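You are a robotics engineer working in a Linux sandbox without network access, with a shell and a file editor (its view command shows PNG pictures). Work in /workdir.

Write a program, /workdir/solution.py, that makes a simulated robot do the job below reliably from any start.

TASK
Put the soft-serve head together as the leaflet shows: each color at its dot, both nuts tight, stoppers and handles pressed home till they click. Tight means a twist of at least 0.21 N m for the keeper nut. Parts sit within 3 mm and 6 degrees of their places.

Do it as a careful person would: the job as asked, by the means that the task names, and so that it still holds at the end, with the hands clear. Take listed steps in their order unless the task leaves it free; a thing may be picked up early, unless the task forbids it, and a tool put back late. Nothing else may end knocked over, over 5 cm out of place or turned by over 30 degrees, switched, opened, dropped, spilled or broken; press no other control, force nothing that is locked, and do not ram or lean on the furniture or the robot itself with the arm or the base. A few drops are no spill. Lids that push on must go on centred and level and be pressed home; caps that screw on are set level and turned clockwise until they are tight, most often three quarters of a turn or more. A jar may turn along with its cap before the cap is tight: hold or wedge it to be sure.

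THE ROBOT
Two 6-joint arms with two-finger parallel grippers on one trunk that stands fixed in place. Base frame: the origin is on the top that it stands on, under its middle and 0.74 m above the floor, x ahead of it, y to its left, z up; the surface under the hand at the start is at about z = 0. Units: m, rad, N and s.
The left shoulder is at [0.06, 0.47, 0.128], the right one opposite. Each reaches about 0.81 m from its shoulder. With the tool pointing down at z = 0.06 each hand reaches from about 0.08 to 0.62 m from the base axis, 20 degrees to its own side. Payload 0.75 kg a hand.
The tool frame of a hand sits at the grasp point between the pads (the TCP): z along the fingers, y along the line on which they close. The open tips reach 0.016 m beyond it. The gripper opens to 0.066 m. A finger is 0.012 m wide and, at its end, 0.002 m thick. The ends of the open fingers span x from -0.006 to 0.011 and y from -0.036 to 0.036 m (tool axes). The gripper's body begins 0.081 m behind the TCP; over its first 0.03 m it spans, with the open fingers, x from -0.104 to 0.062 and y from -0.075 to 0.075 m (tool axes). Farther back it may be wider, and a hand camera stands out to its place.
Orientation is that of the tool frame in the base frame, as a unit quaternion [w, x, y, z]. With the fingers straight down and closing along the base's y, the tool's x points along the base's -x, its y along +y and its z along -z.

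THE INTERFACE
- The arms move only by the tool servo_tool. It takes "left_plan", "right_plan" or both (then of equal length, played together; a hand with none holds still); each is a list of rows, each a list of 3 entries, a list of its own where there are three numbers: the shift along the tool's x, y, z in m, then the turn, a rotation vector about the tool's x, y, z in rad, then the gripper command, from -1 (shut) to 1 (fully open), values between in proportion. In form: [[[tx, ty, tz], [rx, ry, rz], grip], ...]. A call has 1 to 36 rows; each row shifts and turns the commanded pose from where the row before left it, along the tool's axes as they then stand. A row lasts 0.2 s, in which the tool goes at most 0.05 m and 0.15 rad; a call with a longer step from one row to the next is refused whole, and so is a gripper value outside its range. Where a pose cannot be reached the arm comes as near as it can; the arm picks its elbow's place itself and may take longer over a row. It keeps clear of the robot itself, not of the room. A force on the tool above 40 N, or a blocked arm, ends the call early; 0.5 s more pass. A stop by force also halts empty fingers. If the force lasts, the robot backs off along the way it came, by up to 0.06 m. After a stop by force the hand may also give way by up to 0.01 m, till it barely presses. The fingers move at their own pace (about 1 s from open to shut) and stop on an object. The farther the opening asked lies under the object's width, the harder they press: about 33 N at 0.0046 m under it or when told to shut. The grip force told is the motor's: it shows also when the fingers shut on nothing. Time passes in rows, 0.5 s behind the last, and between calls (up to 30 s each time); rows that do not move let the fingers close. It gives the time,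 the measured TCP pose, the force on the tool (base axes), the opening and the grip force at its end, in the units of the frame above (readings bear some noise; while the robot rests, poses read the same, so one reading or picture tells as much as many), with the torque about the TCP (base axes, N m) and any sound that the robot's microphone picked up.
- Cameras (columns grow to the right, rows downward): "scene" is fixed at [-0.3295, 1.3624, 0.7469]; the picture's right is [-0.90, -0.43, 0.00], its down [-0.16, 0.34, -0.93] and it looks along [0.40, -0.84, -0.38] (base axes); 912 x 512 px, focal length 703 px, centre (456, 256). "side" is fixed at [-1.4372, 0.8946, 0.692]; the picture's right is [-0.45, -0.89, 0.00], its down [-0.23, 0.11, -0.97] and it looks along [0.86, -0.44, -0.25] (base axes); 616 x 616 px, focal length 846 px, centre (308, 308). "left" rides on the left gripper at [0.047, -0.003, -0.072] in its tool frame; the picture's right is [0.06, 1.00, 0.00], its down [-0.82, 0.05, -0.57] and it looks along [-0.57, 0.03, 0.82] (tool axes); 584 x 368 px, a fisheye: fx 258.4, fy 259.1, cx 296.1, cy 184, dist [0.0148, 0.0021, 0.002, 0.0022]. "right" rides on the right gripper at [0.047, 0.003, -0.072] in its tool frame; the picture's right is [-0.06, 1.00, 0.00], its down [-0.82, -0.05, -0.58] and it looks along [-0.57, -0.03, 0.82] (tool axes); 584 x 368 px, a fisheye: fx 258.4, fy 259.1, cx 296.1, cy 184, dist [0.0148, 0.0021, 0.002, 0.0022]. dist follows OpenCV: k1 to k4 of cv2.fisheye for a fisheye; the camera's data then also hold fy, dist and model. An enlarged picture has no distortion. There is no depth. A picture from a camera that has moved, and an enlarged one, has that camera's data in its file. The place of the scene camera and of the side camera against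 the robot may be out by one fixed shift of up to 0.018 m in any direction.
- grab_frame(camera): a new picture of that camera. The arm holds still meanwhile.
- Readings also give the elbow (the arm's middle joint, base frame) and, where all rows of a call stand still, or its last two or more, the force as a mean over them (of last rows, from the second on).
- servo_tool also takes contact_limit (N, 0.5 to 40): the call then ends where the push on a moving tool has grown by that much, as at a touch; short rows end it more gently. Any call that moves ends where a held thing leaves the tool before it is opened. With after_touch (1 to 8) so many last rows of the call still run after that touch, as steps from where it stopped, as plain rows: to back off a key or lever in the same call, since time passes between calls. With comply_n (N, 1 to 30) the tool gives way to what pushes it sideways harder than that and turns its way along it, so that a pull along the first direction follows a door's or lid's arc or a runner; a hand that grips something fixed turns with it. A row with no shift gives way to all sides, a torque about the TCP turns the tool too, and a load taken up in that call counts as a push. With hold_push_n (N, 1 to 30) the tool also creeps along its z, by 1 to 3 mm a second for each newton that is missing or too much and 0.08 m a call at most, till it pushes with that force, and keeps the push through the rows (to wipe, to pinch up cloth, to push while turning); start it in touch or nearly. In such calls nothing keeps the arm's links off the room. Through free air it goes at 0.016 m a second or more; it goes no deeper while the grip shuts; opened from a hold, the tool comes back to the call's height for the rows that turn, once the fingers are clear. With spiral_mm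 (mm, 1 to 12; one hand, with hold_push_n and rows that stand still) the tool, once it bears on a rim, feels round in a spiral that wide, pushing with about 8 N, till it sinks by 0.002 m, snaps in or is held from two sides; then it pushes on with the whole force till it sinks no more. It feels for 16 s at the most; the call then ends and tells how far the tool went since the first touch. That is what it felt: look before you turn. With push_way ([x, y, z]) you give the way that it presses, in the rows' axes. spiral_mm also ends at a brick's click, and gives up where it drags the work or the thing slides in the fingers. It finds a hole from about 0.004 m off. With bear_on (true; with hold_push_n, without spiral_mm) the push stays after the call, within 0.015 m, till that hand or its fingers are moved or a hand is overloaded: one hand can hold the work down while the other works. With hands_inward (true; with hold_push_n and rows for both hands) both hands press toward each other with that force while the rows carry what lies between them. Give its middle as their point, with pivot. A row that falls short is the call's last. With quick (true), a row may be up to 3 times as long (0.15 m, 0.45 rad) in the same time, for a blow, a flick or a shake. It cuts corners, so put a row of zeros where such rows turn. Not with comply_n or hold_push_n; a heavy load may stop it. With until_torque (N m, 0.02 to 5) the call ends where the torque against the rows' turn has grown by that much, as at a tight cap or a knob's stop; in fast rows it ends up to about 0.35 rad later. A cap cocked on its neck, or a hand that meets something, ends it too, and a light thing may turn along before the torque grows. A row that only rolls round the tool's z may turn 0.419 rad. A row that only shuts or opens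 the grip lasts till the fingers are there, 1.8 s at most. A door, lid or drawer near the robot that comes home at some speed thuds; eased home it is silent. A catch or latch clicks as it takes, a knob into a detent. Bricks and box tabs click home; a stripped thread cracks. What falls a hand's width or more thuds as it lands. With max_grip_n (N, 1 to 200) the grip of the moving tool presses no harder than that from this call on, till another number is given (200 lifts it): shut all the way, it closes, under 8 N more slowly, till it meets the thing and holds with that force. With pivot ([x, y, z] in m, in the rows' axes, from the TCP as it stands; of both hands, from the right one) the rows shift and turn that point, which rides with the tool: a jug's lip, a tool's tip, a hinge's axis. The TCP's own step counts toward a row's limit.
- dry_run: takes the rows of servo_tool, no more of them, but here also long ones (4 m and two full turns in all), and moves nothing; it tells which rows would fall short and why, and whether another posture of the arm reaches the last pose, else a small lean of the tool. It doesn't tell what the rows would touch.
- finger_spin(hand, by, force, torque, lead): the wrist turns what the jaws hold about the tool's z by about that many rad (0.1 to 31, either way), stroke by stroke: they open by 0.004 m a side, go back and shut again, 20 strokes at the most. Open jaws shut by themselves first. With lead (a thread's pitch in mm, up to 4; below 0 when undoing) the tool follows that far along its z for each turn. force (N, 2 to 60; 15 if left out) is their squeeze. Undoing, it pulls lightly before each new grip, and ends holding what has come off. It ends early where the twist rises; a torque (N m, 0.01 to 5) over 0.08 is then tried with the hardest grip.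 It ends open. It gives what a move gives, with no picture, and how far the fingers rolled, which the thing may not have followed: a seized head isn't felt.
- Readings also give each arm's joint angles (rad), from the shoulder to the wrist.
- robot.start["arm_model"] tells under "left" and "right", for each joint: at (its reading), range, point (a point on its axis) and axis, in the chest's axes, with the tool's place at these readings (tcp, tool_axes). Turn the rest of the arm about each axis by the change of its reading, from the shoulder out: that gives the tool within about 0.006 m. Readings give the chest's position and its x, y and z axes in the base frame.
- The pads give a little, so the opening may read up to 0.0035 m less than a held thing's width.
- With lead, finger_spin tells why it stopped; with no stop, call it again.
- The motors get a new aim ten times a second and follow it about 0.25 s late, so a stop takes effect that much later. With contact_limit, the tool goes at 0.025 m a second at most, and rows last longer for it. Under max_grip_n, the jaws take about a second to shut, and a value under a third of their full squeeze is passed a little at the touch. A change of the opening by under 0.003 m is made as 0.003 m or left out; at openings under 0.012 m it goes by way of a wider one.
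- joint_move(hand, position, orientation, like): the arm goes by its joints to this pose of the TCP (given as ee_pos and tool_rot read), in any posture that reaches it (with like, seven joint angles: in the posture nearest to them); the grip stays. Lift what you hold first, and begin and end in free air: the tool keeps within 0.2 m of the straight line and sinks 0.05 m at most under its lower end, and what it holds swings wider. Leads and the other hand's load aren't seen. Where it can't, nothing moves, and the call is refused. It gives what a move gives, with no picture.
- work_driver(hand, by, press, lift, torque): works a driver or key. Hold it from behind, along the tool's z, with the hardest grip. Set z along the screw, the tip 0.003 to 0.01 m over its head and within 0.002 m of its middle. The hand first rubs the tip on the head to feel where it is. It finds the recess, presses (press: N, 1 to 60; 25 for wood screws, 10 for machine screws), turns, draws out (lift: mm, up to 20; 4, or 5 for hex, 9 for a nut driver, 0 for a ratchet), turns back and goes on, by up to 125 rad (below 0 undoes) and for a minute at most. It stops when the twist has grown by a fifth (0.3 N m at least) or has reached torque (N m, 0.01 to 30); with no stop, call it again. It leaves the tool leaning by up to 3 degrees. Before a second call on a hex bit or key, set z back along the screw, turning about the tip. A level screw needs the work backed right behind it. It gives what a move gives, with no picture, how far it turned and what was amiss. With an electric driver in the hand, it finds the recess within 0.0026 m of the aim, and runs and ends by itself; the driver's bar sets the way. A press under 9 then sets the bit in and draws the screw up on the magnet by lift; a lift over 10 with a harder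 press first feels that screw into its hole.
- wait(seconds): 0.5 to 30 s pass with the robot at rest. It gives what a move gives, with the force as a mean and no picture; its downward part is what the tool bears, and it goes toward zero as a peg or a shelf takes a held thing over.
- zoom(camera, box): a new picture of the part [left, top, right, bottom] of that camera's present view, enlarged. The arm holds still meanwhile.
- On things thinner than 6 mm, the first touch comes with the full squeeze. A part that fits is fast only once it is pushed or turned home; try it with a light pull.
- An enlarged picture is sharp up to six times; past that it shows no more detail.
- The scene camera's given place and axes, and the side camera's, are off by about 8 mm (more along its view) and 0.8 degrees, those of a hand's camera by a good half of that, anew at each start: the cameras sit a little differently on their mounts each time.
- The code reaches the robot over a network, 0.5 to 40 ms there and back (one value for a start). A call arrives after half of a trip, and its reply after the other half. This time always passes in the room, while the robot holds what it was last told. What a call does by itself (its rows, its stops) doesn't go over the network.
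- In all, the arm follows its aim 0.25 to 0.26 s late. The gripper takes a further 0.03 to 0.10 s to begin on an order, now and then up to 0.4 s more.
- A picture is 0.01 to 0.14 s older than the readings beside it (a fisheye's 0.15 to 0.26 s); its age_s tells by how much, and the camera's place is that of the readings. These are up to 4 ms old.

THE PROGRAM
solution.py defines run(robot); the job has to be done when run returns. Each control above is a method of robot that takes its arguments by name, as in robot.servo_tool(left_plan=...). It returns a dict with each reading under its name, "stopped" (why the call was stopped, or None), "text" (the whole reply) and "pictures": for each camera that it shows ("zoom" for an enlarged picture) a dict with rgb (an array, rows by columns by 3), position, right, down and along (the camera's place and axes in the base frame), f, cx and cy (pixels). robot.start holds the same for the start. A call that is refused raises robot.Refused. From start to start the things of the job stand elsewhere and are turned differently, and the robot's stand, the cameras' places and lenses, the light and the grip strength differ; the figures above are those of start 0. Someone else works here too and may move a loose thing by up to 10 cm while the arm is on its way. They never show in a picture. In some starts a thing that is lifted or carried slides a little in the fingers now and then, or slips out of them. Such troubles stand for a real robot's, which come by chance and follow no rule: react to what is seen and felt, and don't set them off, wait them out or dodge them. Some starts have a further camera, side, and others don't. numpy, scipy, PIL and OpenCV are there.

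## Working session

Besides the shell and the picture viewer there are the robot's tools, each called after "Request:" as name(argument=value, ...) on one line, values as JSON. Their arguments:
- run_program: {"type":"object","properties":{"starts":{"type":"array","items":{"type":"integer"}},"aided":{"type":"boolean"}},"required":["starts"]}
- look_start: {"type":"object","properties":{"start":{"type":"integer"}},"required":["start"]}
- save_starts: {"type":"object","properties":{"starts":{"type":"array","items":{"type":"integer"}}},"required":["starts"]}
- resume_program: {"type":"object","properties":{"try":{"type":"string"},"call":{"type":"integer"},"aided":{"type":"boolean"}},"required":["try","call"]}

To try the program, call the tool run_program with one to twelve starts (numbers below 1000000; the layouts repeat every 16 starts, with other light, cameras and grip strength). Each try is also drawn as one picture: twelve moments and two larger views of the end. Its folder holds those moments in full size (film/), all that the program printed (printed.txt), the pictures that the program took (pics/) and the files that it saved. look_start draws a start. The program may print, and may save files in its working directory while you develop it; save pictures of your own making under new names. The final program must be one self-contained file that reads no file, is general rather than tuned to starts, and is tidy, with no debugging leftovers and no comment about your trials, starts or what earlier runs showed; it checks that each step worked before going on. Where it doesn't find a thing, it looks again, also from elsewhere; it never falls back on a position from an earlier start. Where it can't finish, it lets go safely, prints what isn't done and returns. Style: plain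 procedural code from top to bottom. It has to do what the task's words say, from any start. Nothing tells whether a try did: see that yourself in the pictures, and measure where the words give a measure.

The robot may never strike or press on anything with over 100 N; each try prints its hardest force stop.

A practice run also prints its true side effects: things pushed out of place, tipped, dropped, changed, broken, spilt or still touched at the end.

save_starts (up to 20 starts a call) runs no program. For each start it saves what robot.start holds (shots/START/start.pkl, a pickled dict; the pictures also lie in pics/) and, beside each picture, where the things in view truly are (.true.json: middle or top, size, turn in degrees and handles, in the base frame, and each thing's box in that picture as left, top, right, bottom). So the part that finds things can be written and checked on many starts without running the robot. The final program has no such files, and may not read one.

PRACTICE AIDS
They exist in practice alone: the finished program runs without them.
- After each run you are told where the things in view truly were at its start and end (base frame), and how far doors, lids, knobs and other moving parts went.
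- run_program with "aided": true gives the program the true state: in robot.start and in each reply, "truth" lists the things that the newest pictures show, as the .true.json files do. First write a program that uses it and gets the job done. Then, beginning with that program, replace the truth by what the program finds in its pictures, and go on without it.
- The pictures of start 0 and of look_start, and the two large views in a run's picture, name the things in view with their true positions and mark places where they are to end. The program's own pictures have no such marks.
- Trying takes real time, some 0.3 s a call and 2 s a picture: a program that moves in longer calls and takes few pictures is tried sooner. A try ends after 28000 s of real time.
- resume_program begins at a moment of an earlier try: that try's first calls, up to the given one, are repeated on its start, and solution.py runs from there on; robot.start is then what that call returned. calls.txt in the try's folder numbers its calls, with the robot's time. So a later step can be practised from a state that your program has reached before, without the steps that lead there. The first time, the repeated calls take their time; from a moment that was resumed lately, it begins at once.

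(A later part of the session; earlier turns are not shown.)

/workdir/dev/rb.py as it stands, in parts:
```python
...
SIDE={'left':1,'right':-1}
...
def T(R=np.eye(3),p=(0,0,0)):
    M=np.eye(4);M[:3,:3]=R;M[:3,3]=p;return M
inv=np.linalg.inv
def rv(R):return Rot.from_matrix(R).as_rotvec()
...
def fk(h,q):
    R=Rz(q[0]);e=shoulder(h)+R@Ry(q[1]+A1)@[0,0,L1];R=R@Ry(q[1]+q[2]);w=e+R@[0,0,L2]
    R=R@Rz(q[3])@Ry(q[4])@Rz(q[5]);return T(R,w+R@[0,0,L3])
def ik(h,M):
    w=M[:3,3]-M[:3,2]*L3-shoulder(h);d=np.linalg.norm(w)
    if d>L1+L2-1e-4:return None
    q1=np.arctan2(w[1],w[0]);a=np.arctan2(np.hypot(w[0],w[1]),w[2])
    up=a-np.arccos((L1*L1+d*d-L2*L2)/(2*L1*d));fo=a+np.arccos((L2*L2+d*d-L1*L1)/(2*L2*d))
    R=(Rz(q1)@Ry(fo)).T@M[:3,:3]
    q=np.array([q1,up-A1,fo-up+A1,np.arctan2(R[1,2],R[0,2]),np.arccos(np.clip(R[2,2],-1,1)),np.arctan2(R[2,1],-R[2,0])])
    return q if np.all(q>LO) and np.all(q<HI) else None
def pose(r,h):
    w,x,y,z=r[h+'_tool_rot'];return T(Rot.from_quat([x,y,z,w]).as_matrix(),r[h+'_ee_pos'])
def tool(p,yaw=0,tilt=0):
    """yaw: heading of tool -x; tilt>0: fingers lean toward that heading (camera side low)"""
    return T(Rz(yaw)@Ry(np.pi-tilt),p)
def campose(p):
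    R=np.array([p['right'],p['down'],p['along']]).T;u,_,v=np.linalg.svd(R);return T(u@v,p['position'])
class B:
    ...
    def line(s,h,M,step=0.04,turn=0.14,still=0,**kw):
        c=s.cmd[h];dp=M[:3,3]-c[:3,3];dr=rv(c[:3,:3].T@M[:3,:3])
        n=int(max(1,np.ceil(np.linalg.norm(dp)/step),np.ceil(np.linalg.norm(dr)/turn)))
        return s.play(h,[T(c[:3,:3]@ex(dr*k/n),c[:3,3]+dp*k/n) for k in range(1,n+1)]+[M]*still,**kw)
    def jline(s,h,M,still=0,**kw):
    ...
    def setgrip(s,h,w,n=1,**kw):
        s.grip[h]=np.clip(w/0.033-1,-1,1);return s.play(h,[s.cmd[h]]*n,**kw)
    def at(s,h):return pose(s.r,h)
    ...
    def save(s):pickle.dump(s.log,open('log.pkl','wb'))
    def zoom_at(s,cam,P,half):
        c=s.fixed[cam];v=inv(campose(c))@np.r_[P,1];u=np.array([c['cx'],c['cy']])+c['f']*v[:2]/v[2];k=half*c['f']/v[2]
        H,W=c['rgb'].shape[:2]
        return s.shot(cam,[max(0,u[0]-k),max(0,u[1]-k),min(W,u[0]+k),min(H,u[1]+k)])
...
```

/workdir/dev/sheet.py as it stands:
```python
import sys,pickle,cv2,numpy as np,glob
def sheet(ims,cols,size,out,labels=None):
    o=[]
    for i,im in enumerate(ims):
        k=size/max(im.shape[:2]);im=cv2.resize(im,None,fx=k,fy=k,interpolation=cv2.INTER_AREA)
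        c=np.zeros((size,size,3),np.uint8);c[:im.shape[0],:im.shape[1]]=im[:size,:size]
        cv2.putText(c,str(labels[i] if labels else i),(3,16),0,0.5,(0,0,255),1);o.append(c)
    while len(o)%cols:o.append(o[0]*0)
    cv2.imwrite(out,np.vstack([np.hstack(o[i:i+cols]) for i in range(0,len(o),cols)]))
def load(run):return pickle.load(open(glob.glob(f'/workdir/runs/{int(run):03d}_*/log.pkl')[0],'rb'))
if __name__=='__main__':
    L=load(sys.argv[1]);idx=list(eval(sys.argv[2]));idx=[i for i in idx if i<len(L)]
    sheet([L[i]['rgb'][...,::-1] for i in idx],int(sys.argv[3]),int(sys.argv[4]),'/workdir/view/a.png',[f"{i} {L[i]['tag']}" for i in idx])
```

```bash
cd /workdir; cat >> dev/rb.py <<'E'
def jac(h,q):
    M=fk(h,q);J=[]
    for j in range(6):
        d=np.zeros(6);d[j]=1e-6;N=fk(h,q+d);J.append(np.r_[N[:3,3]-M[:3,3],rv(N[:3,:3]@M[:3,:3].T)]/1e-6)
    return np.array(J).T
E
python3 - <<'E'
import sys,glob; sys.path.insert(0,'/workdir/dev')
from rb import *
np.set_printoptions(precision=2,suppress=True,linewidth=200)
D=pickle.load(open('runs/005_start0/ident.pkl','rb'))
t0=0
for h,tag,c,r in D[:36]:
    q=ik(h,pose(r,h))
    print(tag[1:],round(r['time_s']-t0,1),((ik(h,c)-q)*1000).round().astype(int),-(jac(h,q).T@np.r_[r[h+'_mean force'],r[h+'_wrist_torque']]),((c[:3,3]-pose(r,h)[:3,3])*1000).round(1));t0=r['time_s']
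E
```

```text
(0, 0.06) 9.0 [ -6  14   4  11  -4 -10] [ 0.03  0.36  0.32 -0.06 -0.08 -0.  ] [ 1.4 -1.3 -5.2]
(0, 0.03) 1.3 [-4 13  1  6 -2 -2] [-0.07  0.25  0.46 -0.04  0.06  0.04] [ 1.1 -1.5 -4.2]
(0, 0.0) 1.3 [-1  9  0  4  0  4] [-0.11  0.22  0.1  -0.06 -0.14 -0.  ] [ 1.1 -0.6 -2.9]
(0, -0.06) 1.4 [-11   9   1   6   0  -6] [-0.02  0.17  0.22 -0.11 -0.04 -0.02] [-1.1 -2.7 -2.9]
(0, -0.03) 1.3 [ -6   9  -1   8   0 -10] [-0.    0.3   0.44 -0.09  0.03 -0.02] [ 0.6 -1.5 -2.3]
(0, 0) 1.3 [ 1  8 -1  3  1 -2] [ 0.07  0.1  -0.06  0.07 -0.11  0.01] [ 1.2 -0.1 -2.3]
(1, 0.06) 1.3 [ 2 12 -1  2  2 -1] [ 0.15  0.14 -0.05  0.1  -0.13 -0.  ] [ 1.4 -0.1 -3.7]
(1, 0.03) 1.4 [ 0 -2 -2  4  2 -2] [ 0.08  0.01  0.63 -0.02  0.53 -0.  ] [0.4 0.8 1.3]
(1, 0.0) 1.3 [ 1  2 -5  7  3 -3] [ 0.2  -0.04  0.87 -0.06  0.55 -0.02] [1.6 0.5 1. ]
(1, -0.06) 1.3 [-1  6 -6  8  0 -2] [ 0.15  0.    0.73 -0.03  0.55 -0.  ] [ 2.1 -0.6  0.6]
(1, -0.03) 1.4 [ 2 18 -8  4  1 -1] [-0.18  0.25  0.21 -0.14 -0.07  0.02] [ 3.2 -1.9 -2.8]
(1, 0) 1.3 [ 1 19 -9  5  4  0] [ 0.09  0.28  0.28 -0.    0.03  0.01] [ 3.  -1.6 -2.9]
(2, 0.06) 1.3 [ -5  19 -10   6   6  -9] [ 0.11  0.24  0.49 -0.02  0.18  0.02] [ 1.6 -2.3 -2.5]
(2, 0.03) 1.3 [ -4  17 -21   5   4  -2] [-0.05 -0.09 -0.74  0.15 -0.43  0.06] [ 3.3 -4.2  1.6]
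(2, 0.0) 1.4 [ -4  17 -19   6   4  -4] [-0.05 -0.18 -0.81  0.12 -0.42  0.03] [ 3.  -4.   0.9]
(2, -0.06) 1.3 [-5 13 -9  7  1 -4] [-0.02 -0.21 -0.87  0.06 -0.44 -0.03] [ 1.9 -2.7 -0.6]
(2, -0.03) 1.3 [-5 13 -2  8  5 -6] [-0.09  0.28  0.42 -0.01  0.03  0.05] [ 0.6 -1.1 -3.4]
(2, 0) 1.4 [-6 12 -6  8  8 -6] [0.08 0.23 0.48 0.02 0.08 0.02] [ 0.5 -1.3 -1.8]
(3, 0.06) 1.3 [-6 10 -6  6  6 -2] [-0.15  0.06 -0.33 -0.03 -0.26  0.01] [ 0.4 -1.8 -1.1]
(3, 0.03) 1.3 [-5 10 -7  6  7 -1] [-0.03 -0.07 -0.2  -0.04 -0.08 -0.03] [ 0.5 -1.3 -1. ]
(3, 0.0) 1.3 [-4  9 -6  5  5 -5] [-0.01 -0.03 -0.2  -0.01 -0.11 -0.01] [ 0.6 -1.3 -0.9]
(3, -0.06) 1.4 [-3 10 -5 -3  4 -1] [-0.01 -0.02  0.14 -0.04  0.2  -0.01] [-0.1 -2.  -1.5]
(3, -0.03) 1.3 [-4 10 -7  9  5 -2] [ 0.08  0.01  0.17  0.03  0.11 -0.02] [ 1.5 -0.8 -0.7]
(3, 0) 1.3 [-2  9 -7  8  5 -3] [0.06 0.02 0.23 0.08 0.07 0.01] [ 1.5 -0.7 -0.6]
(4, 0.06) 1.4 [-3  8 -5  6  1 -2] [ 0.04 -0.15 -0.59  0.16 -0.2   0.04] [ 1.2 -1.1 -0.7]
(4, 0.03) 1.3 [-5  7 -3  8 -4 -8] [-0.09 -0.07 -0.57  0.01 -0.45 -0.04] [ 1.5 -1.8 -0.7]
(4, 0.0) 1.3 [-6  8 -4  5 -2 -5] [ 0.02  0.   -0.26  0.06 -0.24  0.01] [ 0.8 -2.5 -0.7]
(4, -0.06) 1.3 [-6  8 -4  5 -1 -6] [ 0.07 -0.13 -0.26  0.08 -0.19  0.02] [ 0.6 -2.5 -1.1]
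(4, -0.03) 1.4 [-5  9 -6  4 12 -2] [0.04 0.21 0.4  0.01 0.25 0.01] [-0.6 -0.4 -1.2]
(4, 0) 1.3 [-6  9 -6  4 11 -2] [ 0.12  0.22  0.48  0.02  0.29 -0.02] [-0.7 -0.9 -1. ]
(5, 0.06) 1.3 [-5  8 -6  3  6 -1] [-0.11  0.01 -0.14 -0.09 -0.09 -0.01] [-0.1 -1.6 -0.6]
(5, 0.03) 1.3 [-4  9 -6  6  3 -3] [-0.05  0.02 -0.3   0.01 -0.11 -0.01] [ 0.9 -1.6 -0.5]
(5, 0.0) 1.4 [-3  9 -7  3  3 -7] [ 0.04 -0.06  0.19 -0.02  0.1   0.01] [ 0.9 -1.6 -0.5]
(5, -0.06) 1.3 [-3  8 -5  4  2 -1] [-0.11  0.05 -0.25 -0.06 -0.21  0.02] [ 0.9 -1.5 -0.6]
(5, -0.03) 1.3 [-2  8 -6  2  2  6] [-0.14  0.06 -0.09 -0.07 -0.19 -0.01] [ 0.9 -1.4 -0.6]
(5, 0) 1.4 [-5  7 -5  5  6 -3] [ 0.08  0.09  0.39 -0.02  0.14 -0.  ] [ 0.1 -0.9 -0.6]
```

```bash
cd /workdir; cat > solution.py <<'E'
import sys; sys.path.insert(0,'/workdir/dev')
from rb import *
def run(robot):
    b=B(robot); b.fixed=robot.start['pictures']; D=[]
    park={h:tool([0.3,0.47*SIDE[h],0.3]) for h in SIDE}
    for h in SIDE: b.jline(h,park[h])
    rng=np.random.default_rng(1)
    h='right'
    for k in range(15):
        M=tool([rng.uniform(.3,.37),rng.uniform(-.12,0),0.24],rng.uniform(0.4,1.4),rng.uniform(.5,.8))
        b.jline(h,T(p=[0,0,.03])@M); b.line(h,M,step=.015)
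        mode=k%3;E=[]
        for i in range(8):
            e=M[:3,3]-b.at(h)[:3,3];E.append(np.r_[e,rv(M[:3,:3]@b.at(h)[:3,:3].T)])
            d=np.r_[e[:2]*(1,1,.6)[mode],(0,-.001,-.001)[mode]]
            b.line(h,T(p=d)@b.cmd[h])
        for i in range(3):
            e=M[:3,3]-b.at(h)[:3,3];E.append(np.r_[e,rv(M[:3,:3]@b.at(h)[:3,:3].T)])
            b.line(h,T(p=[0,0,-.006])@b.cmd[h],step=.003)
        D.append((mode,np.array(E)))
    pickle.dump(D,open('ident.pkl','wb'))
    b.jline(h,park[h])
    h='left';c=b.fixed['scene'];P=np.array([0.33,0.55,0.35])
    v=P+[0,0,.1]-c['position'];v/=np.linalg.norm(v);x=np.cross(v,[0,0,1.]);x/=np.linalg.norm(x);z=np.cross(v,x)
    for R in (np.c_[x,np.cross(z,x),z],np.c_[-v,np.cross(z,-v),z]):
        M=T(R,P);b.jline(h,M,still=2);b.zoom_at('scene',P-.1*z,.14)
    b.setgrip(h,0.02,4);b.zoom_at('scene',P-.1*z,.14)
    b.save()
E
```

```text
(no output)
```

Request:
run_program(starts=[0], aided=true)

```text
start 0: the program ran to its end; ended at 191 s after 204 calls; force stops 0; side effects: none; picture: runs/006_start0/film.png
truly, at the start (base frame, m): chocolate draw valve middle [0.435, 0.255, 0.072], turned -87.0 degrees; return spring middle [0.074, 0.112, 0.015], turned 5.0 degrees; twist draw valve middle [0.43, 0.367, 0.072], turned -87.0 degrees; return spring middle [0.466, 0.158, 0.015], turned -120.0 degrees; vanilla draw valve middle [0.433, 0.311, 0.072], turned -87.0 degrees; return spring middle [0.24, 0.253, 0.015], turned -50.0 degrees; keeper bar middle [0.23, 0.008, 0.018], turned -63.0 degrees; chocolate draw handle middle [0.447, -0.299, 0.012], turned -32.0 degrees; twist draw handle middle [0.331, -0.457, 0.012], turned -95.0 degrees; vanilla draw handle middle [0.292, -0.173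, 0.02], turned 0.0 degrees; prime stopper middle [0.212, -0.12, 0.009], turned -102.0 degrees; keeper nut middle [0.278, -0.269, 0.018], turned 151.0 degrees; prime stopper middle [0.271, -0.222, 0.017], turned 59.0 degrees; keeper nut middle [0.413, -0.392, 0.01], turned 25.0 degrees; bar rest middle [0.23, 0.008, 0.007], turned -63.0 degrees; handle board middle [0.284, -0.246, 0.015], turned -84.0 degrees
truly, at the end (base frame, m): chocolate draw valve middle [0.435, 0.255, 0.072], turned -87.0 degrees; return spring middle [0.074, 0.112, 0.015], turned 5.0 degrees; twist draw valve middle [0.43, 0.367, 0.072], turned -87.0 degrees; return spring middle [0.466, 0.158, 0.015], turned -120.0 degrees; vanilla draw valve middle [0.433, 0.311, 0.072], turned -87.0 degrees; return spring middle [0.24, 0.253, 0.015], turned -50.0 degrees; keeper bar middle [0.23, 0.008, 0.018], turned -63.0 degrees; chocolate draw handle middle [0.447, -0.299, 0.012], turned -32.0 degrees; twist draw handle middle [0.331, -0.457, 0.012], turned -95.0 degrees; vanilla draw handle middle [0.292, -0.173, 0.02], turned 0.0 degrees; prime stopper middle [0.212, -0.12, 0.009], turned -102.0 degrees; keeper nut middle [0.278, -0.269, 0.018], turned 151.0 degrees; prime stopper middle [0.271, -0.222, 0.017], turned 59.0 degrees; keeper nut middle [0.413, -0.392, 0.01], turned 25.0 degrees; handle board middle [0.284, -0.246, 0.015], turned -84.0 degrees; valve board middle [0.391, 0.309, 0.014], turned -87.0 degrees
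```

```bash
cd /workdir; python3 - <<'E'
import sys,glob; sys.path.insert(0,'/workdir/dev')
from rb import *; from sheet import load
np.set_printoptions(precision=1,suppress=True,linewidth=200)
D=pickle.load(open('runs/006_start0/ident.pkl','rb'))
for m,E in sorted(D,key=lambda d:d[0]): print(m,np.hypot(E[:,0],E[:,1])*1000,'z',E[[0,8],2]*1000,'deg',np.degrees(np.linalg.norm(E[[0,8],3:],axis=1)))
o=[]
for i,p in enumerate(load(6)):
    im=p['rgb'][...,::-1].copy();im=(255*(im/255.)**.6).astype(np.uint8);M=inv(campose(p))@pose(p['r'],'left');ax=0 if i==0 else 1
    for a in range(-140,141,20):
        for z in range(-240,21,20):
            P=np.array([0,0,z/1000,1.]);P[ax]=a/1000;v=M@P;u=(p['f']*v[:2]/v[2]+[p['cx'],p['cy']]).astype(int)
            cv2.circle(im,tuple(int(k) for k in u),2 if a%100==0 or z%100==0 else 1,(0,0,255),-1)
            if z==20 and a%100==0:cv2.putText(im,str(a),(int(u[0]),int(u[1])+15),0,.5,(255,0,0))
    o.append(im[:,176:736])
cv2.imwrite('view/a.png',np.hstack(o))
E
```

```text
0 [2.8 0.7 1.2 1.3 1.3 1.1 1.1 1.1 1.2 1.8 1.4] z [-4.7 -1.1] deg [0.4 0.2]
0 [2.1 0.9 0.7 0.9 1.5 1.5 1.3 0.5 0.7 1.  1.3] z [-5.5  1.2] deg [0.3 0.4]
0 [1.2 0.4 0.4 0.3 0.5 0.5 0.5 1.8 1.6 1.6 1.5] z [-7.2 -2.1] deg [0.4 0.2]
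0 [2.8 0.4 0.1 0.3 0.4 0.4 0.5 0.5 0.6 1.1 1.1] z [4.9 3.7] deg [1.1 0.9]
0 [0.9 0.8 1.  0.9 1.1 0.6 0.8 0.8 1.2 1.4 1.4] z [-7.7 -3.4] deg [0.5 0.2]
1 [0.7 0.4 0.1 0.4 0.6 0.8 0.6 0.9 0.7 0.4 1.1] z [ 3.9 10.6] deg [0.5 0.5]
1 [1.5 0.8 0.8 0.6 0.7 0.7 0.6 0.8 0.8 0.6 1.6] z [1.5 9.6] deg [0.2 0.2]
1 [2.1 0.5 0.6 0.6 0.7 0.7 0.5 0.6 0.6 0.9 0.9] z [-4.6  3.9] deg [0.1 0.1]
1 [1.  0.8 0.5 0.5 0.7 0.8 0.5 0.5 0.5 1.1 1.2] z [-7.6  3.3] deg [0.2 0.3]
1 [1.7 1.3 0.3 0.6 0.6 0.3 0.1 0.2 0.3 1.  0.6] z [-2.8 10.5] deg [0.3 0.6]
2 [2.9 1.  0.4 0.5 0.6 0.7 0.5 1.2 0.9 0.8 0.1] z [-1.5  8.2] deg [0.2 0.2]
2 [1.3 1.4 0.7 0.6 0.9 0.8 0.9 0.9 0.9 1.3 1.3] z [-5.4  4.6] deg [0.3 0.5]
2 [0.9 0.9 0.1 0.  0.2 0.5 0.2 0.4 0.4 0.7 0.8] z [1.7 9.2] deg [0.6 0.4]
2 [3.5 1.3 1.1 0.7 0.8 0.8 1.1 1.3 1.5 0.5 1.2] z [ 0.8 10.6] deg [0.4 0.7]
2 [1.5 0.6 0.4 0.4 0.6 0.6 0.5 0.9 0.9 1.1 0.9] z [-2.9  7.3] deg [0.4 0.4]
```

View /workdir/view/a.png

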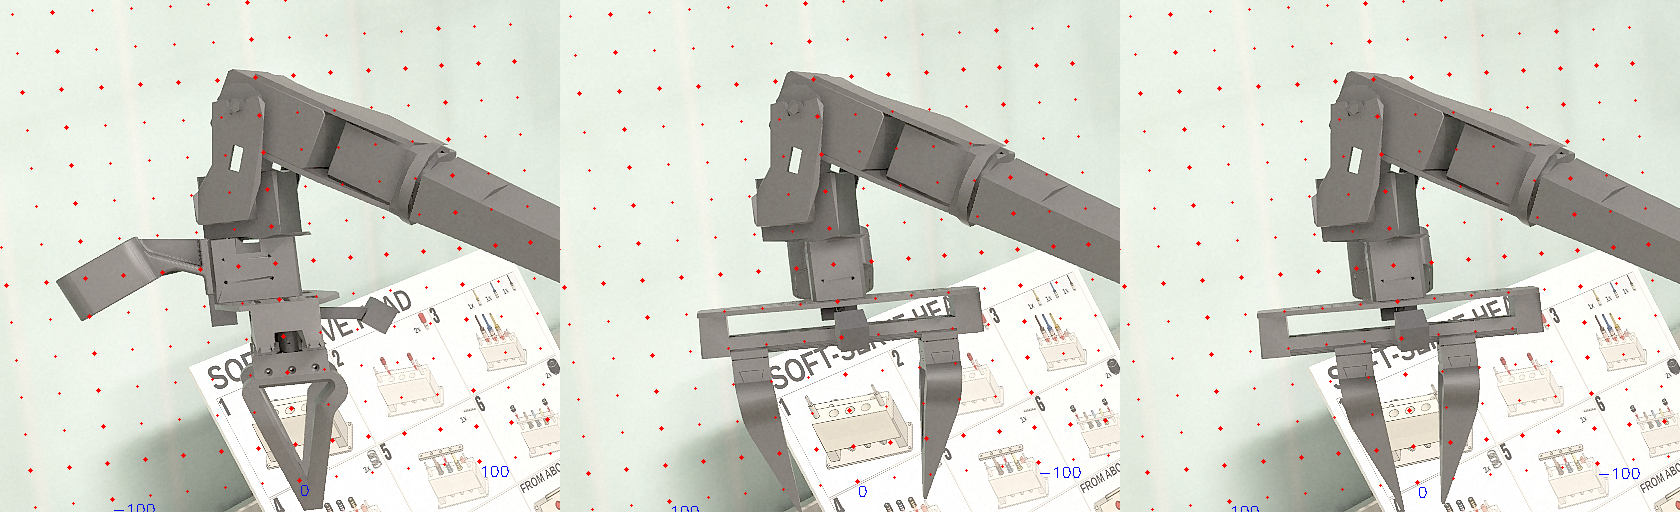

